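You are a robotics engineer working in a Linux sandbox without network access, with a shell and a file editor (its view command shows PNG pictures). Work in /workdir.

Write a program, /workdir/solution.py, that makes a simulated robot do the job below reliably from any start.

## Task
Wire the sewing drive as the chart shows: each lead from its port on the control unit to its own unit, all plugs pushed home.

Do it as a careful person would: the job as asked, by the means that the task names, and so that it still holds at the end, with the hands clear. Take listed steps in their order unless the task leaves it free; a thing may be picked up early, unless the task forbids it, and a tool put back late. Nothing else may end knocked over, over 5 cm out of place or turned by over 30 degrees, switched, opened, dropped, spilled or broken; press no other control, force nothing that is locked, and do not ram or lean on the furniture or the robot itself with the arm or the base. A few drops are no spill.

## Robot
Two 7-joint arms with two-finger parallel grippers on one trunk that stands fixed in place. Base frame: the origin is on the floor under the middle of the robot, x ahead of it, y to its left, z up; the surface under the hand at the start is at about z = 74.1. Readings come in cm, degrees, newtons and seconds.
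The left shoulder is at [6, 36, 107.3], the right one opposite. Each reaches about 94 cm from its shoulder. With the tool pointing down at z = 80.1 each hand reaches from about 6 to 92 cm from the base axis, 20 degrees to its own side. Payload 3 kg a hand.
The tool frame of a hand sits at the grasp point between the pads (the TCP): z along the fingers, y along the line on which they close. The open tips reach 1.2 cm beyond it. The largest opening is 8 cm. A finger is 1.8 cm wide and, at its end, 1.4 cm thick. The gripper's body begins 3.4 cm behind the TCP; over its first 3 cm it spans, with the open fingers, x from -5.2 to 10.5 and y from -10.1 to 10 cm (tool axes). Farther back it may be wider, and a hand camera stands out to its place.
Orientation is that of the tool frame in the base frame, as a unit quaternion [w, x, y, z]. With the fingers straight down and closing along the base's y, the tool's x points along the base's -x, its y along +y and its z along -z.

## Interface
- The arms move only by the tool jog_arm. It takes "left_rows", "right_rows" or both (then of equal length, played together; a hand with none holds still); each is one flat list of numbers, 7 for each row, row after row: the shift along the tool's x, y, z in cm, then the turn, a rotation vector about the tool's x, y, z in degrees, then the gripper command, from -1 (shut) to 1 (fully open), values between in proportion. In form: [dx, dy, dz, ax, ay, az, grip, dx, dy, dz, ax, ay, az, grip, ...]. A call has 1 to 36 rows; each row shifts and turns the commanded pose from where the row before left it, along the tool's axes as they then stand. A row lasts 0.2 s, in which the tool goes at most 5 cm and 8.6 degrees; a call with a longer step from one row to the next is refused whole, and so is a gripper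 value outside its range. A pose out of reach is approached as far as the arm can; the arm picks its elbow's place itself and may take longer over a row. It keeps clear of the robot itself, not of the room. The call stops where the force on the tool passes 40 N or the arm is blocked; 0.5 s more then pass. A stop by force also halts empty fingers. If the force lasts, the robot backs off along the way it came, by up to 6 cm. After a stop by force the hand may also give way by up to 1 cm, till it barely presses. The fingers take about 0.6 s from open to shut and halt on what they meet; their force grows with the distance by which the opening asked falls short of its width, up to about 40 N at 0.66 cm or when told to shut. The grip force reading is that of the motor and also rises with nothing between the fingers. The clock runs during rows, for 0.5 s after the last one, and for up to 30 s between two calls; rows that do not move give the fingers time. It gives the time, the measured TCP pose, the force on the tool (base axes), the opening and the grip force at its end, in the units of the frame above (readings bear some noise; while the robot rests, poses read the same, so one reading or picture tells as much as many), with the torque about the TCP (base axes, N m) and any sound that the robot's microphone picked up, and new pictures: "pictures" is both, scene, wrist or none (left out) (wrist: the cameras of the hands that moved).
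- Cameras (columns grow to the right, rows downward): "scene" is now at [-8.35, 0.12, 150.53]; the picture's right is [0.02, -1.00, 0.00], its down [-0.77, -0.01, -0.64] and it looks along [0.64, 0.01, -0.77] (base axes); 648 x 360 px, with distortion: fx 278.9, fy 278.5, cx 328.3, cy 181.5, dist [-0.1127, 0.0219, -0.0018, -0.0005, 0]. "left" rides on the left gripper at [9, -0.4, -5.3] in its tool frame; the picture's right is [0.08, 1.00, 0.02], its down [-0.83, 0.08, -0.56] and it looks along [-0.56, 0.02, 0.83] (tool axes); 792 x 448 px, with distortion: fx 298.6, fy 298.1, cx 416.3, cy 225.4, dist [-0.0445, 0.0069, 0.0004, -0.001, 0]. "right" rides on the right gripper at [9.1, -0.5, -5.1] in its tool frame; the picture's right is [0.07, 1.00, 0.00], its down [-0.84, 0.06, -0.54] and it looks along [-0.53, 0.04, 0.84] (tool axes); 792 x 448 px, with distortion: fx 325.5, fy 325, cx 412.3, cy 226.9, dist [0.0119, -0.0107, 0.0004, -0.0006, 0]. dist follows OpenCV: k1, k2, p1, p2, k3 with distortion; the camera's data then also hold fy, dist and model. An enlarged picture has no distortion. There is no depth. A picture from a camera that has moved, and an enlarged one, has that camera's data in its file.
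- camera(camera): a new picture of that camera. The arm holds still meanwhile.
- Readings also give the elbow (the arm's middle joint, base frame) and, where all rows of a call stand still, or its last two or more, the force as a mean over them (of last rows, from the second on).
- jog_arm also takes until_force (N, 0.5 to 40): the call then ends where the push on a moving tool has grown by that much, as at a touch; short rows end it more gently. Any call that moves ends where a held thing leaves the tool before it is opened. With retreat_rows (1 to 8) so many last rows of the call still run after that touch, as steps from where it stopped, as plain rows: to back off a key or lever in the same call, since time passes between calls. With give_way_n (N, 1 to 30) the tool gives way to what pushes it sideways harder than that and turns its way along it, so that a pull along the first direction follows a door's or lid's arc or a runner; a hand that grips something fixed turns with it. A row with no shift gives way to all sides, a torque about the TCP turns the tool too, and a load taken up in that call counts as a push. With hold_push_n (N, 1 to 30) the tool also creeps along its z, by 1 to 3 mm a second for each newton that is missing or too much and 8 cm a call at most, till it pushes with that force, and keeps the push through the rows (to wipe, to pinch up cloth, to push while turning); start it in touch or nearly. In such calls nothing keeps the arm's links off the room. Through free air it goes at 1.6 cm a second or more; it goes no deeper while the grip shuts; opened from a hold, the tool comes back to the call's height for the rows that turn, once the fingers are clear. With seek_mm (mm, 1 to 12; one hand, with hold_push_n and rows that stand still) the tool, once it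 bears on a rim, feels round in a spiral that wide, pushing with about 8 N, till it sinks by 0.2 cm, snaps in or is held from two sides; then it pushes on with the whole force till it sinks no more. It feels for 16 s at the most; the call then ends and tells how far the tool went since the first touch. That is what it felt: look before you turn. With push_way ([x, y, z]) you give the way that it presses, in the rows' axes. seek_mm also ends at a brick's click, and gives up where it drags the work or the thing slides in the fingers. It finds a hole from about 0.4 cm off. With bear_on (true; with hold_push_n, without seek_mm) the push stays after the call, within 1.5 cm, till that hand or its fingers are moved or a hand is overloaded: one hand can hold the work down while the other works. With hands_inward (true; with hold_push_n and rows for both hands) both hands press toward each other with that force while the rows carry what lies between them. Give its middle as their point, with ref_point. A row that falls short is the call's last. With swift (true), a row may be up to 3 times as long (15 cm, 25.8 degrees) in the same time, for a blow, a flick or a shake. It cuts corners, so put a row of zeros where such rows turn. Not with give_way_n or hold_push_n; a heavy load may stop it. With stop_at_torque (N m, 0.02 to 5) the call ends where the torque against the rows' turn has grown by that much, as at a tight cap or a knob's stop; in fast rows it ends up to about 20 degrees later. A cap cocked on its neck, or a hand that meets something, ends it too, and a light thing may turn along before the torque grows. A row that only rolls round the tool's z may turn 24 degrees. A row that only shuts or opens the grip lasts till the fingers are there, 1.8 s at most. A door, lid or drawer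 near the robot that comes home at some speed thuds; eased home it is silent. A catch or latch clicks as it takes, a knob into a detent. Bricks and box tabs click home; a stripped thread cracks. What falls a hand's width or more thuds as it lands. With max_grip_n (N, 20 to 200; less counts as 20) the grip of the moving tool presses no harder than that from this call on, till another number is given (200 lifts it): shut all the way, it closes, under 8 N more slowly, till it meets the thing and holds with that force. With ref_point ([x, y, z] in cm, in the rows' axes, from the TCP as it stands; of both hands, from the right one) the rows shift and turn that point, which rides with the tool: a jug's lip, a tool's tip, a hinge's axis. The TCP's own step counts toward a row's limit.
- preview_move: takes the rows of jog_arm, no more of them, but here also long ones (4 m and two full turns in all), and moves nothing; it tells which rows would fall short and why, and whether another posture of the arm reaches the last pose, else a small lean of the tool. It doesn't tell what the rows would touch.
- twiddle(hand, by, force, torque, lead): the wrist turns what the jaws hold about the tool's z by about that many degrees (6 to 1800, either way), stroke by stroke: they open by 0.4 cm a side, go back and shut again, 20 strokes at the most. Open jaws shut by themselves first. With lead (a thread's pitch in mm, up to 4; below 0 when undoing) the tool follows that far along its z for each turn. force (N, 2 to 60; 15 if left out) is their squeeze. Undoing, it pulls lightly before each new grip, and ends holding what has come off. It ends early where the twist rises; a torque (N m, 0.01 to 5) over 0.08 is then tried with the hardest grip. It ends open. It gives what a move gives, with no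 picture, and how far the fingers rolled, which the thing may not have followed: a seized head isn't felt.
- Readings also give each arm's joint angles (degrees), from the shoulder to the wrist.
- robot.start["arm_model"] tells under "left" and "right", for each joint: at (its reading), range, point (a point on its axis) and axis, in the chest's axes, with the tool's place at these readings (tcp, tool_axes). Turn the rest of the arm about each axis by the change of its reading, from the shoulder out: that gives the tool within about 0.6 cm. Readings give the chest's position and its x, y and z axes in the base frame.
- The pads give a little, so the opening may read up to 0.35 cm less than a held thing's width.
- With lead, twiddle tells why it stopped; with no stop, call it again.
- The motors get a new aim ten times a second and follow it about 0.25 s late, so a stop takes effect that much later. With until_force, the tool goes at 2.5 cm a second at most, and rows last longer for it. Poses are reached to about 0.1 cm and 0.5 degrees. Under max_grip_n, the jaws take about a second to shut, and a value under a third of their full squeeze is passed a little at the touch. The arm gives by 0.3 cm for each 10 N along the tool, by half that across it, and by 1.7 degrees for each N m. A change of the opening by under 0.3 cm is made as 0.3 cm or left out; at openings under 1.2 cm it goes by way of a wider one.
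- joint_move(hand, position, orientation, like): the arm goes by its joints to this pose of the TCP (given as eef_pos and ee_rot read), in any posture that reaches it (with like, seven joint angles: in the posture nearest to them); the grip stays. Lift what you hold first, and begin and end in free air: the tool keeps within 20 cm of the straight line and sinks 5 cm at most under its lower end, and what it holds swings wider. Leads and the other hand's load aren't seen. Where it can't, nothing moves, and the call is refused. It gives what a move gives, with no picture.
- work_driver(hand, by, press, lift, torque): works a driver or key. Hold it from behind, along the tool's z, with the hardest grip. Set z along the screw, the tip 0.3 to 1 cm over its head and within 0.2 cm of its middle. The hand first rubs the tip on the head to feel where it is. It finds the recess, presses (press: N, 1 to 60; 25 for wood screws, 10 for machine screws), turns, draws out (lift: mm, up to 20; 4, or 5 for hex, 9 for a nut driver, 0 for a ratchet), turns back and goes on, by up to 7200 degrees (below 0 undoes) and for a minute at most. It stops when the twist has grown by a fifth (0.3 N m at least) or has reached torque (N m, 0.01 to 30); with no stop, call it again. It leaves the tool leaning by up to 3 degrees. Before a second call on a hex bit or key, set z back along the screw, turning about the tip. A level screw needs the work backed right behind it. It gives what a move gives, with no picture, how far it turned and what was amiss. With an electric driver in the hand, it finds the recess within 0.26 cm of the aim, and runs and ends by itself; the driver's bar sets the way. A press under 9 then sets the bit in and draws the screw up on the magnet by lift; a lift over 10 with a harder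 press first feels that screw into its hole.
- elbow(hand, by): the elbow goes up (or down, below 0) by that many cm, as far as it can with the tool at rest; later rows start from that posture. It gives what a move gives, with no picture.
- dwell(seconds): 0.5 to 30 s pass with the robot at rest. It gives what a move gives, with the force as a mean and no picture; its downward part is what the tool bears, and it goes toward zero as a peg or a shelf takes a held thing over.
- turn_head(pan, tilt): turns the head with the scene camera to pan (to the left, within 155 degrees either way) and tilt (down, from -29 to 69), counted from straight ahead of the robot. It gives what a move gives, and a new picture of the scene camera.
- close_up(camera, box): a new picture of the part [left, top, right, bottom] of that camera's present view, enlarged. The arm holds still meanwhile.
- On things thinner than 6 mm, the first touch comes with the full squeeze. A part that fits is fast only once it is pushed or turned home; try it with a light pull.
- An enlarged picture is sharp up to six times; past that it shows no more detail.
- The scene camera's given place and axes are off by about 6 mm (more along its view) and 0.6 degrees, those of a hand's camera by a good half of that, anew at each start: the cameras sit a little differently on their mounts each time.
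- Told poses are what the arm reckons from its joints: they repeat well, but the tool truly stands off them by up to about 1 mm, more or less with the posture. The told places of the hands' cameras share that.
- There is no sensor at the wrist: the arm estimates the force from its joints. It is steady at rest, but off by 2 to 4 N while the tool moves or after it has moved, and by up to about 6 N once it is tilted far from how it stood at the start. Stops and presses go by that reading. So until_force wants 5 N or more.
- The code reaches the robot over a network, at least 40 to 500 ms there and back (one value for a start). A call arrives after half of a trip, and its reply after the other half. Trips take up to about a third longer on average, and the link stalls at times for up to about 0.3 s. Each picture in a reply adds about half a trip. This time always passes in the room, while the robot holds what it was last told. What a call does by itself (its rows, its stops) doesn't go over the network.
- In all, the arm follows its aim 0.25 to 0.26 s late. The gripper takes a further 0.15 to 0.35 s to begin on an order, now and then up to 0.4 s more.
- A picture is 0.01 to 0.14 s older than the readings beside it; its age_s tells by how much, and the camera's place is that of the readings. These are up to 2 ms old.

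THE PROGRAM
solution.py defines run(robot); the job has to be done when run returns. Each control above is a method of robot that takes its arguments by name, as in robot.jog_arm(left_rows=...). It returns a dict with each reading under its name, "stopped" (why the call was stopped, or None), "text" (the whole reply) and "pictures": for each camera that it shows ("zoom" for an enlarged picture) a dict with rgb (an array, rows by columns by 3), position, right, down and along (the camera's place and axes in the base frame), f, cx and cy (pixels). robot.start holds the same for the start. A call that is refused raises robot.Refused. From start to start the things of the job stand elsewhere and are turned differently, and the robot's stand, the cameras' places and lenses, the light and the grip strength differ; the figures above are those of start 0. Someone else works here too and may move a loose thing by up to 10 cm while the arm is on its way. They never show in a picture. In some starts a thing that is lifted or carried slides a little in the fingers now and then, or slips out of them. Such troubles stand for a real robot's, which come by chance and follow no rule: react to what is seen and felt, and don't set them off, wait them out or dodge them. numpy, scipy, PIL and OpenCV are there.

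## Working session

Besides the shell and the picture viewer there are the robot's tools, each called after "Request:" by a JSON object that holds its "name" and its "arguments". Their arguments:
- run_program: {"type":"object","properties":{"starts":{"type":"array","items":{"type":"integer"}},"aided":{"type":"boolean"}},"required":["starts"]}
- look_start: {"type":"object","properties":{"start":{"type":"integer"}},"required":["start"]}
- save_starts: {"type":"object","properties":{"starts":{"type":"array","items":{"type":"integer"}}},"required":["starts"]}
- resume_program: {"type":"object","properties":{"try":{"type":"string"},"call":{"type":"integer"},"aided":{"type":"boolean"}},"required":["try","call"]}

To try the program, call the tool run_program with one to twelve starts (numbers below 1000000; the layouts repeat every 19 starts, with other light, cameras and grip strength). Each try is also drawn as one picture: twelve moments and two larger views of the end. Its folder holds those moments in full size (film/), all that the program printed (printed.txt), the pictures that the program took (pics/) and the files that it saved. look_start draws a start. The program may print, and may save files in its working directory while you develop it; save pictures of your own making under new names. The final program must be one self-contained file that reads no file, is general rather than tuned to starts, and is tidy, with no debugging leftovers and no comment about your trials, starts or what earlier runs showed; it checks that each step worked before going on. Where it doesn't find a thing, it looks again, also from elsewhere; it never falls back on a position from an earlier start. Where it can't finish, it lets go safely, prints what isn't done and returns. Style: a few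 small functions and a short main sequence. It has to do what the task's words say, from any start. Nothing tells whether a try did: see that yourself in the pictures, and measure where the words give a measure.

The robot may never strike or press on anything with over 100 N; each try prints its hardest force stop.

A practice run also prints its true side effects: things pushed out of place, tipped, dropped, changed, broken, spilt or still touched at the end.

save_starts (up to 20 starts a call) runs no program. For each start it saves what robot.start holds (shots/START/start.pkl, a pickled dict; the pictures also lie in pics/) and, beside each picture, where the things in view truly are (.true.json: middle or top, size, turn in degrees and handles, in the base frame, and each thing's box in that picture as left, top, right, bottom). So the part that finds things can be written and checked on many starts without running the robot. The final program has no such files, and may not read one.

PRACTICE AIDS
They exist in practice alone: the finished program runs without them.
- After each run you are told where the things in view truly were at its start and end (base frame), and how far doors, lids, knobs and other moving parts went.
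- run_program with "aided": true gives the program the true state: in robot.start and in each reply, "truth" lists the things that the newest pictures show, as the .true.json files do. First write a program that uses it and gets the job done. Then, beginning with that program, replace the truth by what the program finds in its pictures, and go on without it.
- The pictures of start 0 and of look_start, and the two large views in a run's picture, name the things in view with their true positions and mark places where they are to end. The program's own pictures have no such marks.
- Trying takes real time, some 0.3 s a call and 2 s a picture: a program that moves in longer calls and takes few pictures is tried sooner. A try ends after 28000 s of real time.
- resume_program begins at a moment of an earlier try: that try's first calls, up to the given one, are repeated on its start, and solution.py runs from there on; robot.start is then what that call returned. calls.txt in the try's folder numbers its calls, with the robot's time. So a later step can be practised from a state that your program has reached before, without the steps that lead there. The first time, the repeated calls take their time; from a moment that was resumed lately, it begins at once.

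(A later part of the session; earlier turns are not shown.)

```bash
cd /workdir && cat mk.sh && wc -l src/*.py && cat src/a_core.py src/b_robot.py
```

```text
cat src/[a-y]_*.py src/dev.py "$@" > solution.py
  154 src/a_core.py
  113 src/b_robot.py
   34 src/c_bench.py
   64 src/d_socket.py
   70 src/dev.py
   80 src/e_lead.py
   24 src/f_chart.py
  100 src/g_pick.py
  104 src/h_hang.py
   74 src/i_plug.py
   77 src/j_main.py
  894 total
"""Wires the sewing drive as its chart shows."""
import copy
import itertools

import cv2
import numpy as np
from scipy.spatial.transform import Rotation

inverse, norm = np.linalg.inv, np.linalg.norm
RANDOM = np.random.default_rng(0)


class Setback(Exception):
    """A step did not work."""


# Geometry. Poses are 4 x 4 matrices, in cm.

def at(x=0.0, y=0.0, z=0.0):
    pose = np.eye(4)
    pose[:3, 3] = x, y, z
    return pose


def nudges(steps):
    """Poses from rows of a shift and a rotation vector in degrees."""
    poses = np.tile(np.eye(4), (len(steps), 1, 1))
    poses[:, :3, 3] = steps[:, :3]
    poses[:, :3, :3] = Rotation.from_rotvec(steps[:, 3:], degrees=True).as_matrix()
    return poses


def turn(x=0.0, y=0.0, z=0.0):
    return nudges(np.array([[0, 0, 0, x, y, z]], float))[0]


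def apply(pose, points):
    return np.asarray(points) @ np.swapaxes(pose[..., :3, :3], -1, -2) + pose[..., None, :3, 3]


def apart(pose, other):
    return norm((pose - other)[:3, 3])


def heading(vector):
    return np.degrees(np.arctan2(vector[1], vector[0]))


def angles(pose):
    """Its turns about z, then x, then y."""
    return Rotation.from_matrix(pose[:3, :3]).as_euler('ZXY', degrees=True)


def grid(*axes):
    return np.array(list(itertools.product(*axes)), float)


def prism(section, bottom, top, spacing=0.3, taper=1.0):
    """Points on the edges of a prism along z: each with its edge's direction and the normals of the two faces there."""
    up, edges = np.array([0, 0, 1.0]), []
    corners = np.c_[section, np.zeros(len(section))]
    for a, b, c in zip(corners, np.roll(corners, -1, 0), np.roll(corners, -2, 0)):
        face, following = np.cross(b - a, up), np.cross(c - b, up)
        low, high = np.array([a, b]) + bottom * up, taper * np.array([a, b]) + top * up
        edges += [(low[1], high[1], face, following), (*high, up, face), (*low, face, -up)]
    return outline(edges, spacing)


def outline(edges, spacing):
    """Sample points on edges (from, to, normal of the face on the left, normal of the face on the right)."""
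    return np.array([(a + (b - a) * (i + 0.5) / count, (b - a) / count, left, right)
                     for a, b, left, right in np.array(edges, float)
                     for count in [int(np.ceil(norm(b - a) / spacing))] for i in range(count)], np.float32)


def ring(radius, corners):
    arcs = (np.arange(corners) + 0.5) * 2 * np.pi / corners
    return radius * np.c_[np.cos(arcs), np.sin(arcs)]


def oblong(x, y):
    return np.array([(x, y), (-x, y), (-x, -y), (x, -y)]) / 2


DOWN = turn(y=180)


# Vision.

class View:
    """A picture with its camera, undistorted and white-balanced."""

    def __init__(self, picture, shift=0.0, gain=1.0):
        lens = np.array([[picture['f'], 0, picture['cx'] - 0.5],
                         [0, picture.get('fy', picture['f']), picture['cy'] - 0.5], [0, 0, 1]])
        rgb = cv2.undistort(np.asarray(picture['rgb']), lens, np.array(picture.get('dist', np.zeros(5)), float))
        self.rgb = cv2.GaussianBlur(np.float32(rgb * gain), (0, 0), 0.7) + 1
        self.eye = np.float32(picture['position'] + shift)
        self.matrix = np.float32(lens @ [picture['right'], picture['down'], picture['along']])

    def pixels(self, points):
        seen = (np.float32(points) - self.eye) @ self.matrix.T
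        return seen[..., :2] / np.maximum(seen[..., 2:], 0.1)

    def ray(self, pixel):
        way = inverse(self.matrix) @ [*pixel, 1]
        return way / norm(way)

    def colours(self, points):
        """The colours at a table of points; not a number outside the picture."""
        return cv2.remap(self.rgb, self.pixels(points), None, cv2.INTER_LINEAR, borderValue=[np.nan] * 3)

    def across(self, shape, poses, gap):
        """For each pose of a shape: the colours just inside and outside its silhouette, and each sample's share of it."""
        axes = np.float32(np.swapaxes(poses[:, :3, :3], 1, 2))
        points, along, left, right = (shape[:, i] @ axes for i in range(4))
        points += poses[:, None, :3, 3]
        rays = points - self.eye
        facing = np.float32((left * rays).sum(-1) < 0) - ((right * rays).sum(-1) < 0)
        outward = np.cross(rays, along) * facing[..., None]
        length = norm(outward, axis=-1) + 1e-6
        outward *= (gap * np.resize(np.float32([0.5, 1, 2]), len(shape)) / length)[..., None]
        return self.colours(points - outward), self.colours(points + outward), length / length.sum(1, keepdims=True)


def darker_inside(views, shape, poses, gap):
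    """How much darker the pictures are just inside a shape's outline than outside it."""
    total = 1
    for view in views:
        inside, outside, share = view.across(shape, poses, gap)
        contrast = np.tanh(2 * np.log(outside.sum(-1) / inside.sum(-1)))
        total = total * np.nansum(share * contrast, 1).clip(0.01)
    return total ** (1 / len(views))


def search(score, seeds, spread, gaps, rounds=12):
    """The best pose near the seeds, and its score: random trials round the best so far, ever finer."""
    pool = np.reshape(seeds, (-1, 4, 4))
    for gap, size in zip(np.geomspace(*gaps, rounds), np.geomspace(1, 0.04, rounds)):
        if len(pool) > 12:
            pool = pool[np.argsort(-score(pool, gap))[:12]]
        steps = RANDOM.normal(size=(240, 6)) * spread * size * (RANDOM.random((240, 6)) < 0.7)
        pool = np.concatenate([pool, RANDOM.choice(pool, 240) @ nudges(steps)])
    scores = score(pool, gaps[1])
    return pool[scores.argmax()], scores.max()


def pad_borders():
    """Where the dark pads meet the light fingers of the wide open hand, in the tool frame."""
    edges = []
    for side in (1, -1):
        for ends in ([(0.87, 4.95, 0.85), (0.87, 4.95, -0.5)], [(0.8, 4.83, -0.55), (-0.7, 4.83, -0.55)]):
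            edges.append((*(np.array(ends) * [1, side, 1])[::-side], (1, 0, 0), (0, 0, 0)))
    return outline(edges, 0.08)


# The robot.

class Rig:
    """The robot, its newest readings and its two hands."""

    def __init__(self, robot):
        self.robot, self.readings = robot, robot.start
        self.hands = Hand(self, 'left', 1), Hand(self, 'right', -1)

    def other(self, hand):
        return self.hands[hand is self.hands[0]]

    def jog(self, rows, **options):
        """Plays rows for one hand or both, till something stops them."""
        for first in range(0, len(next(iter(rows.values()))), 36):
            part = {f'{hand.name}_rows': np.ravel(own[first:first + 36]).tolist() for hand, own in rows.items()}
            self.readings = self.robot.jog_arm(**part, **options)
            if self.readings['stopped'] or 'short' in self.readings['text']:
                break

    def move(self, *waypoints, **options):
        """Moves that have to arrive."""
        self.head_for(*waypoints, **options)
        for hand, goal in waypoints[-1].items():
            miss = inverse(goal) @ hand.pose
            if self.readings['stopped'] or norm(miss[:3, 3]) > 1.5 or np.trace(miss) < 3.99:
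                raise Setback(self.readings['stopped'] or f'the {hand.name} hand did not get there')

    def head_for(self, *waypoints, step=4.0, **options):
        """Straight moves through waypoints, each a dict that gives the same hands a pose."""
        poses = {hand: hand.pose for hand in waypoints[0]}
        rows = {hand: [] for hand in poses}
        for goals in waypoints:
            changes = {hand: inverse(poses[hand]) @ goals[hand] for hand in poses}
            turns = {hand: Rotation.from_matrix(changes[hand][:3, :3]).as_rotvec(degrees=True) for hand in poses}
            count = 1 + int(max(max(norm(changes[hand][:3, 3]) / step, norm(turns[hand]) / 8) for hand in poses))
            for hand, i in itertools.product(poses, range(count)):
                shift = (turn(*-turns[hand] * i / count) @ changes[hand])[:3, 3] / count
                rows[hand].append([*shift, *turns[hand] / count, hand.opening / 4 - 1])
            poses = goals
        self.jog(rows, **options)

    def close_up(self, camera, pixels):
        """An enlarged picture of that part of a camera's view which holds these pixels."""
        size = np.array(self.robot.start['pictures'][camera]['rgb'].shape[1::-1])
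        half = size * np.clip((np.ptp(pixels, axis=0) / size).max(), 1 / 6, 1) / 2
        middle = np.clip((pixels.min(0) + pixels.max(0)) / 2, half, size - half)
        box = np.rint([*middle - half, *middle + half]).astype(int).tolist()
        return self.robot.close_up(camera=camera, box=box)['pictures']['zoom']


class Hand:
    """One arm with its gripper and camera."""

    def __init__(self, rig, name, side):
        self.rig, self.name, self.side = rig, name, side
        self.shoulder = np.array([6, 36 * side])
        self.opening, self.plug, self.ready, self.since = 8.0, np.eye(4), False, 0.0
        self.first_view, self.first_pose = View(rig.robot.start['pictures'][name]), self.pose
        self.camera_error, self.gain = np.zeros(3), 1.0

    def reading(self, name):
        return self.rig.readings[f'{self.name}_{name}']

    @property
    def pose(self):
        pose = at(*self.reading('eef_pos'))
        pose[:3, :3] = Rotation.from_quat(np.roll(self.reading('ee_rot'), -1)).as_matrix()
        return pose

    def move(self, *poses, **options):
        self.rig.move(*({self: pose} for pose in poses), **options)

    @property
    def holds(self):
        return self.opening == 0 and self.reading('grip_width') > 0.1

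    def feel(self, pose, force, step=0.4):
        """Goes slowly toward a pose till it meets this force, and tells how far short it stopped."""
        self.rig.head_for({self: pose}, step=step, until_force=force)
        return apart(self.pose, pose)

    def unwind(self, pose):
        """Goes to a pose by the joints, with the elbow up and the wrist untwisted."""
        orientation = np.roll(Rotation.from_matrix(pose[:3, :3]).as_quat(), 1)
        like = [self.side * -heading(pose[:2, 3] - self.shoulder), 10, 0, 125, 0, 30, -30]
        self.rig.readings = self.rig.robot.joint_move(hand=self.name, position=pose[:3, 3].tolist(),
                                                      orientation=orientation.tolist(), like=like)

    def set_opening(self, opening):
        self.opening, self.ready, self.since = opening, False, self.rig.readings['time']
        self.rig.jog({self: [[0.0] * 6 + [opening / 4 - 1]]})

    def look(self, place, size):
        """A view of a box of this size round a pose."""
        corners = apply(place, grid([-0.5, 0.5], [-0.5, 0.5], [-0.5, 0.5]) * size)
        in_tool = apply(inverse(self.pose), corners) - self.camera_error
        picture = self.rig.close_up(self.name, self.first_view.pixels(apply(self.first_pose, in_tool)))
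        return View(picture, self.pose[:3, :3] @ self.camera_error, self.gain)

    def calibrate(self):
        """Corrects the camera's told place and its colour cast by the look of the hand's own fingers."""
        view, borders, span = self.look(self.pose, (3, 14, 3)), pad_borders(), np.linspace(-1.4, 1.4, 15)
        seeds = self.pose @ nudges(grid(span, span, span, [0], [0], [0]))
        seen, score = search(lambda poses, gap: darker_inside([view], borders, poses, gap),
                             seeds, (0.15, 0.15, 0.15, 0, 0, 0), (0.15, 0.02))
        if score < 0.45:
            raise Setback(f'the {self.name} camera does not show its fingers')
        self.camera_error = self.camera_error + (inverse(seen) @ self.pose)[:3, 3]
        grey = np.nanmedian(view.colours(apply(seen, grid([0.87], [-5.2, 5.2], [-0.2, 0.2, 0.6]))[None])[0], 0)
        self.gain = self.gain * grey.mean() / grey
```

```bash
cd /workdir && cat src/c_bench.py src/d_socket.py
```

```text
# The drive. Its frame lies on the table under the control unit's middle port, x away from the robot.

# Blocks as x, y, depth, width, height: control unit, needle sensor, motor, foot lifter, pedal unit, key panel, lamp.
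BLOCKS = [(-0.8, 0, 7, 20, 4.9), (9.3, 0, 4.8, 9, 5.9), (17, 0, 10, 11, 9.5), (8.3, 28.5, 7.6, 4.6, 4.5),
          (8.3, 17.5, 7.6, 6.4, 4), (8.3, -18.5, 8, 8.8, 3), (8.3, -30, 8, 4.8, 3.5)]
# What stands out from them: the lifter's cylinder, the pedal's lever, the lamp's neck, the motor's handwheel.
FITTINGS = [(12, 28.5, 6, 3.2, 7.6), (14, 17.5, 9, 2.2, 5), (12, -30, 4, 3, 19), (17, -7, 7, 3, 9)]
UNIT_SOCKETS = (6.4, 28.5, 4.5), (6.4, 17.5, 3.95), (9.6, 0, 5.95), (6.4, -18.5, 3.0), (6.4, -30, 3.5)
PITCH = 3.8
TABLE_HEIGHT = 74.1


def find_drive(view):
    """The drive's rough frame: where its grey blocks fit best on the warm-coloured table."""
    ahead, aside = np.arange(-45, 55, 0.5), np.arange(-70, 70, 0.5)
    table = grid(ahead, aside, [0]).reshape(len(ahead), len(aside), 3)
    pattern = np.ones((84, 168), np.float32)
    for x, y, depth, width, height in BLOCKS:
        corners = grid([x - depth / 2, x + depth / 2], [y - width / 2, y + width / 2], [0, height])
        as_seen = corners[:, :2] + (corners[:, :2] + [70, 0]) * corners[:, 2:] / 72
        cv2.fillConvexPoly(pattern, cv2.convexHull(np.int32(np.rint(2 * as_seen[:, ::-1] + [84, 28]))), 0)
    fits = []
    for yaw in range(-24, 25, 2):
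        frame = at(62, 0, TABLE_HEIGHT) @ turn(z=yaw)
        red, _, blue = np.moveaxis(view.colours(apply(frame, table)), -1, 0)
        warmth = np.nan_to_num((red - blue) / (red + blue + 20)).clip(0.03, 0.15)
        _, score, _, (column, row) = cv2.minMaxLoc(cv2.matchTemplate(warmth, pattern, cv2.TM_CCOEFF_NORMED))
        fits.append((score, frame @ at(*table[row + 28, column + 84])))
    score, frame = max(fits, key=lambda fit: fit[0])
    if score < 0.4:
        raise Setback('the drive is not in view')
    return frame


def mouth(is_round, scale, aside=0.0):
    """The outline of a socket's mouth."""
    return prism(scale * ((ring(0.31, 16) if is_round else oblong(0.9, 1.25)) + (0, aside)), -0.001, 0, 0.12)


def hollows(view, place):
    """The view with only that left dark which a lighter rim the size of a socket encloses."""
    extent = np.ptp(view.pixels(apply(place, [(0.5, 0, 0), (-0.5, 0, 0), (0, 0.9, 0), (0, -0.9, 0)])), axis=0)
    view = copy.copy(view)
    view.rgb = view.rgb / cv2.morphologyEx(view.rgb, cv2.MORPH_CLOSE, np.ones(np.int32(extent[::-1].clip(3, 400)) | 1))
    return view


def find_socket(views, shape, guess, reach, twist=0):
    """The pose of a socket within reach of a guess."""
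    views = [hollows(view, guess) for view in views]
    seeds = guess @ nudges(grid(*(np.linspace(-r, r, min(int(8 * r) | 1, 19)) for r in reach), [0], [0], [0]))
    socket, score = search(lambda poses, gap: darker_inside(views, shape, poses, gap),
                           seeds, (0.15, 0.15, 0.15, 0, 0, twist), (0.15, 0.025))
    note(f'socket {score:.2f}', (inverse(guess) @ socket)[:3, 3].round(2), round(heading((inverse(guess) @ socket)[:, 0]), 1))
    if score < 0.15:
        raise Setback('a socket is not to be seen')
    return socket


class Drive:
    """Where the drive stands and how large its parts are, measured on the control unit's row of ports."""

    def __init__(self, hand, rough):
        views = []
        for aside in (7, -5):
            hand.move(rough @ at(-2, aside * hand.side, 20) @ DOWN)
            views.append(hand.look(rough @ at(z=5), (9, 23, 2)))
        middle_three = np.vstack([mouth(False, 1.03, aside)[::3] for aside in (-PITCH, 0, PITCH)])
        middle = find_socket(views, middle_three, rough @ at(z=5), (4, 3.5, 2), 3)
        left, right = (find_socket(views, mouth(True, 1.03), middle @ at(y=aside), (0.6, 1.2, 0.6))[:3, 3]
                       for aside in (7.8, -7.8))
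        self.scale = norm(left - right) / (4 * PITCH)
        self.frame = at(*(left + right) / 2) @ turn(z=heading(left - right) - 90) @ at(z=-4.95 * self.scale)
        self.middle = -(self.frame @ at(-12))[1, 3] / self.frame[1, 1]

    def port(self, slot):
        return self.frame @ at(0, (2 - slot) * PITCH * self.scale, 4.95 * self.scale)

    def unit_socket(self, slot):
        x, y, height = UNIT_SOCKETS[slot]
        return self.frame @ at(x, y, height * self.scale)

    def local(self, pose):
        return (inverse(self.frame) @ pose)[:3, 3]

    def over(self, hand, x, y, z, facing=0, lean=0):
        """A tool pose over the table, turned toward the other hand and leaning away from it by these angles."""
        return self.frame @ at(x, y, z) @ turn(z=-facing * hand.side) @ turn(y=-lean) @ DOWN

    def rest(self, hand):
        return self.over(hand, -12, self.middle + 36 * hand.side, 26)

    def obstacles(self):
        """Its parts as boxes: pose and size."""
        return [(self.frame @ at(x, y), self.scale * np.array([depth, width, 2 * height]))
                for x, y, depth, width, height in BLOCKS + FITTINGS]
```

```bash
cd /workdir && cat src/e_lead.py src/f_chart.py src/g_pick.py
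```

```text
# The leads. A plug's frame lies in the middle of its body, z toward the cord and y along its width.

# For each colour: its hue, and the saturation from which on it counts.
COLOURS = {'red': (0, 0.4), 'yellow': (47, 0.4), 'green': (134, 0.15), 'blue': (222, 0.3), 'white': None}


def likeness(rgb, colour):
    """From 0 to 1, how well a table of colours matches a lead's colour."""
    hue, saturation, value = cv2.split(cv2.cvtColor(np.nan_to_num(rgb), cv2.COLOR_RGB2HSV))
    if COLOURS[colour] is None:
        return (2 - saturation / 0.15).clip(0, 1) * (value / 60 - 0.8).clip(0, 1)
    own_hue, palest = COLOURS[colour]
    return (1.7 - np.abs((hue - own_hue + 180) % 360 - 180) / 15).clip(0, 1) * (5 * (saturation - palest)).clip(0, 1)


def difference(rgb, other):
    return np.tanh(2.5 * norm(np.log((rgb + 15.0) / (other + 15.0)), axis=-1))


class Lead:
    """A lead, its place in the chart, and the look of its plugs."""

    def __init__(self, colour, slot, scale):
        self.colour, self.slot, self.is_round = colour, slot, slot in (0, 4)
        self.size = scale * np.array((1.3, 1.3, 2.6) if self.is_round else (1.4, 1.7, 2.6))
        body, nose, length = (ring(0.7, 8), ring(0.26, 6), 1.0) if self.is_round else (oblong(1.34, 1.66), oblong(0.8, 1.15), 1.2)
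        sleeve = np.vstack([prism(ring(0.39, 6), 1.3, 2.3, 0.4, taper=0.65), prism(ring(0.19, 4), 2.3, 3.8)])
        metal = prism(nose, -1.3 - length, -1.3)
        painted = np.vstack([prism(body, -1.3, 1.3), sleeve[sleeve[:, 1, 2] > 0]])
        self.shape = np.vstack([painted, metal[metal[:, 0, 2] < -1.31]]) * np.float32(scale)
        self.painted = np.arange(len(self.shape)) < len(painted)
        self.core = scale * grid([0], [-0.3, 0.3], [-0.9, -0.3, 0.3, 0.9])
        self.nose, self.seat = scale * length, at(z=1.33 * scale)
        self.lying, self.plugged, self.missed = [], [], []

    def misses(self, plug):
        """How often it could not be picked up at this place."""
        return sum(apart(plug, missed) < 1 for missed in self.missed)

    def match(self, views, poses, gap):
        """How well the pictures show a plug at each of these poses."""
        total = 1
        for view in views:
            inside, outside, share = view.across(self.shape, poses, gap)
            paint = likeness(inside, self.colour) * (1 - 0.5 * likeness(outside, self.colour))
            filled = likeness(view.colours(apply(poses, self.core)), self.colour).mean(1)
            total = total * (filled * np.nansum(share * difference(inside, outside) * np.where(self.painted, paint, 0.7), 1)).clip(0.02)
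        return total ** (1 / len(views))

    def find(self, views, seeds, spread, gaps=(0.3, 0.05), rounds=20):
        """The pose of a plug near the seeds, and how well it shows."""
        return search(lambda poses, gap: self.match(views, poses, gap), seeds, spread, gaps, rounds)

    def blobs(self, views, drive):
        """The places on the table that look most like a plug-sized patch of the lead's colour."""
        places = apply(drive.frame, grid(np.linspace(-26, 16, 120), np.linspace(-63, 63, 360), [0.8])).reshape(120, 360, 3)
        strength = 1
        for view in views:
            rgb = np.nan_to_num(view.colours(places))
            around = cv2.medianBlur(np.uint8(rgb.clip(0, 255)), 19)
            on_table = cv2.blur(cv2.cvtColor(rgb, cv2.COLOR_RGB2HSV)[..., 1], (13, 13)) > 0.15
            strength = strength * on_table * likeness(rgb, self.colour) * difference(rgb, around)
        strength = cv2.GaussianBlur(cv2.erode(strength, np.ones((3, 3))), (0, 0), 1)
        peaks = (strength == cv2.dilate(strength, np.ones((5, 5)))) & (strength > 0.005)
        peaks[peaks] = clearance(places[peaks][:, None], drive.obstacles()) > -0.3
        return places[peaks][np.argsort(-strength[peaks])[:16]]

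    def lying_plugs(self, views, drive):
        """What may be plugs on the table, each as its pose and how well it shows."""
        ways = nudges(grid([-0.6, 0, 0.6], [-0.6, 0, 0.6], [0], [0], [0], range(0, 360, 20))) @ turn(y=90)
        seeds = np.reshape([at(*blob) @ ways for blob in self.blobs(views, drive)], (-1, 4, 4))
        scores, plugs = self.match(views, seeds, 0.3) if len(seeds) else np.zeros(1), []
        for _ in range(4):
            if scores.max() > 0.15:
                seed = seeds[scores.argmax()]
                plugs += [self.find(views, seed @ turn(x=flip), (0.25, 0.3, 0.4, 10, 4, 8), (0.3, 0.12), 10) for flip in (0, 180)]
                scores[norm(seeds[:, :3, 3] - seed[:3, 3], axis=1) < 1.1] = 0
        return plugs


def read_chart(view, frame):
    """The leads' colours from the left port to the right one, as the chart's five upright bars show them."""
    board = frame @ at(30, 26, 13) @ turn(y=-75)
    rgb = np.nan_to_num(view.colours(apply(board, grid(range(56, -56, -1), range(150, -150, -1), [0]) / 4).reshape(112, 300, 3)), nan=1)
    bars = 255 * rgb / cv2.morphologyEx(rgb, cv2.MORPH_CLOSE, np.ones((1, 15)))
    found = []
    for colour in filter(COLOURS.get, COLOURS):
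        upright = cv2.GaussianBlur(cv2.blur(likeness(bars, colour), (5, 45)), (0, 0), 1.5)
        _, strength, _, place = cv2.minMaxLoc(upright)
        found.append((place, colour, strength))
    places, colours, strengths = zip(*sorted(found))
    steps = np.diff(places, axis=0)
    pitch = np.median(steps, axis=0)
    gaps = steps[:, 0] / max(pitch[0], 1)
    if min(strengths) < 0.15 or not 22 < pitch[0] < 42 or np.abs(gaps - gaps.round()).max() > 0.25 or not 2.5 < gaps.sum() < 4.5:
        raise Setback('the chart cannot be read')

    def on_chart(place):
        paper, band = (cv2.getRectSubPix(rgb, (9, 9), (float(place[0]), float(place[1] + down))) for down in (0, 40))
        return np.median(paper) / np.median(band)
    white = 1 + gaps.argmax() if gaps.max() > 1.5 else 4 * (on_chart(places[3] + pitch) > on_chart(places[0] - pitch))
    return [*colours[:white], 'white', *colours[white:]]


# Picking a lead up.

def gripper_points(opening):
    """Points on those parts of a hand that can meet something below it, in the tool frame."""
    fingers = [(x, side * (opening / 2 + y), z) for x in (-0.8, 0, 0.8) for side in (-1, 1)
               for y, z in ((0, 1.2), (0.7, 1.2), (1.4, 1.2), (1.6, -0.6), (2.5, -2.4))]
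    across = np.linspace(-10, 10, 15)
    return np.vstack([fingers, grid([-1.4, 1.4], across, [-3.4]), grid([-2.2, 2.2], across, [-4.3]),
                      grid([-5.2, -3.5], [-1.5, 1.5], [-4.5]), grid([9.3], [-1.5, 1.5], [-4.8]),
                      grid([7.3, 11.2], [-1.5, 1.5], [-6.5]), grid([-4.4, 4.4], [-4, 0, 4], [-10])])


def clearance(points, boxes):
    """For each set of points, the least distance to any of the boxes; below 0 inside one."""
    return np.min([(np.abs(apply(inverse(pose), points)) - np.divide(size, 2)).max(-1).min(-1) for pose, size in boxes], 0)


def plan_grip(hand, plug, size, obstacles, others):
    """The best way to grip a lying plug from above, by its body or else by its sleeve: cost, tool pose and opening."""
    leans = grid([0], [0], [-0.15, 0, 0.15, 0.3], [-12, -8, -4, 0, 4, 8, 12], [-30, -15, 0, 15, 30], [-24, -12, 0, 12, 24])
    grips = []
    for along, width, handicap in ((0, size[1], 0), (-0.8, size[1], 0.1), (0.8, size[1], 0.1), (1.1 * size[2], 0.4, 0.5)):
        spot, opening = apply(plug, [(0, 0, along)])[0], width + 1.2
        for flip in (0, 180):
            level = at(*spot) @ turn(z=heading(plug[:, 2]) + flip)
            wrist = (hand.side * (heading(level[:, 0]) - heading(spot[:2] - hand.shoulder)) + 225) % 360 - 180
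            poses = level @ nudges(leans) @ at(z=0.85) @ DOWN
            points = apply(poses, gripper_points(opening))
            bite = 1.23 - apply(inverse(poses) @ level, [(0, width / 2, 0), (0, -width / 2, 0)])[..., 2].max(1)
            shortfalls = [0.6 - clearance(points, obstacles), 0.3 - clearance(points, [(plug, size), *others]),
                          0.3 - (points[..., 2].min(1) - plug[2, 3] + size[0] / 2), 0.35 - bite]
            costs = handicap + [6, 30, 20, 20] @ np.clip(shortfalls, 0, None) ** 2 + np.abs(leans[:, 3:]) @ [0.008, 0.004, 0.008]
            grips.append((costs.min() + (wrist / 135) ** 6, poses[costs.argmin()], opening))
    return min(grips, key=lambda grip: grip[0])


def survey(rig, drive, leads, ahead):
    """Looks over the table with both hands and notes where the plugs of these leads lie."""
    views = {hand: [] for hand in rig.hands}
    for aside in (28, 18):
        rig.move({hand: drive.over(hand, ahead, aside * hand.side, 25) for hand in rig.hands})
        for hand in rig.hands:
            views[hand].append(hand.look(drive.frame @ at(-5, 24 * hand.side), (40, 60, 0)))
    for lead in leads:
        found = [plug for hand in rig.hands for plug in lead.lying_plugs(views[hand], drive)]
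        lead.lying = []
        for pose, score in sorted(found, key=lambda plug: 0.1 * lead.misses(plug[0]) - plug[1]):
            if score > 0.3 and len(lead.lying) < 2 and all(apart(pose, other) > 1.2 for other, _ in lead.lying):
                lead.lying.append((pose, score))
        note('survey', lead.colour, [(p[:3, 3].round(1).tolist(), round(float(s), 2)) for p, s in lead.lying])


def choose_plug(rig, drive, lead, leads):
    """The hand, the lying plug, the tool pose and the opening for the easiest grip on a lead."""
    choices = []
    for plug, score in lead.lying:
        hand = rig.hands[int(plug[1, 3] < 0)]
        others = [(pose @ at(z=-0.4), other.size + (0, 0, 1.6)) for other in leads for pose, _ in other.lying if pose is not plug]
        cost, grip, opening = plan_grip(hand, plug, lead.size, drive.obstacles(), others)
        choices.append((cost + lead.misses(plug) + 8 * max(0.5 - score, 0), hand, plug, grip, opening))
    if not choices:
        raise Setback(f'the {lead.colour} lead is not to be seen')
    note('choices', [(round(float(c[0]), 2), round(c[4], 1)) for c in choices])
    return min(choices, key=lambda choice: choice[0])[1:]


def pick_up(rig, drive, lead, leads):
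    """Finds a lead on the table and takes it by one end."""
    survey(rig, drive, leads, RANDOM.uniform(-17, -13))
    hand, plug, grip, _ = choose_plug(rig, drive, lead, leads)
    rig.other(hand).move(drive.rest(rig.other(hand)))
    above, views = at(*plug[:3, 3]) @ turn(z=heading(-grip[:, 0])), []
    hand.move(above @ at(z=22) @ DOWN)
    for shift in ((-4, 3, 16), (0, -2, 11)):
        hand.move(above @ at(*shift) @ DOWN)
        views.append(hand.look(plug, (2, 13, 13)))
    for other in leads:
        other.lying = [other.find(views, pose, (0.3, 0.3, 0.4, 8, 6, 15)) if apart(pose, plug) < 5 else (pose, 0)
                       for pose, _ in other.lying]
    lead.lying = [(pose, score if score > 0.25 else -1) for pose, score in lead.lying]
    note('close', [(p[:3, 3].round(2).tolist(), round(float(s), 2)) for p, s in lead.lying])
    lead.missed.append(plug)
    if max(score for _, score in lead.lying) < 0:
        raise Setback(f'the {lead.colour} plug is no longer where it was seen')
    _, plug, grip, hand.opening = choose_plug(rig, drive, lead, leads)
    hand.move(at(z=7) @ grip @ at(z=-2.5), grip @ at(z=-2.5), step=2)
    short = hand.feel(grip, 10)
    note('down', round(short, 2), hand.opening, grip[:3, 2].round(2)); debug_look(hand, plug)
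    if short > 0.6:
        raise Setback('the fingers met something on their way down')
    hand.set_opening(0)
    hand.plug = inverse(hand.pose) @ plug
    note('picked', hand.reading('grip_width'))
    if not hand.holds or hand.reading('grip_width') > lead.size[1] + 0.45:
        hand.set_opening(hand.reading('grip_width') + 1.2)
        raise Setback(f'the grip on the {lead.colour} plug failed')
    hand.move(at(z=24) @ hand.pose, step=1, until_force=15)
    lead.missed.clear()
```

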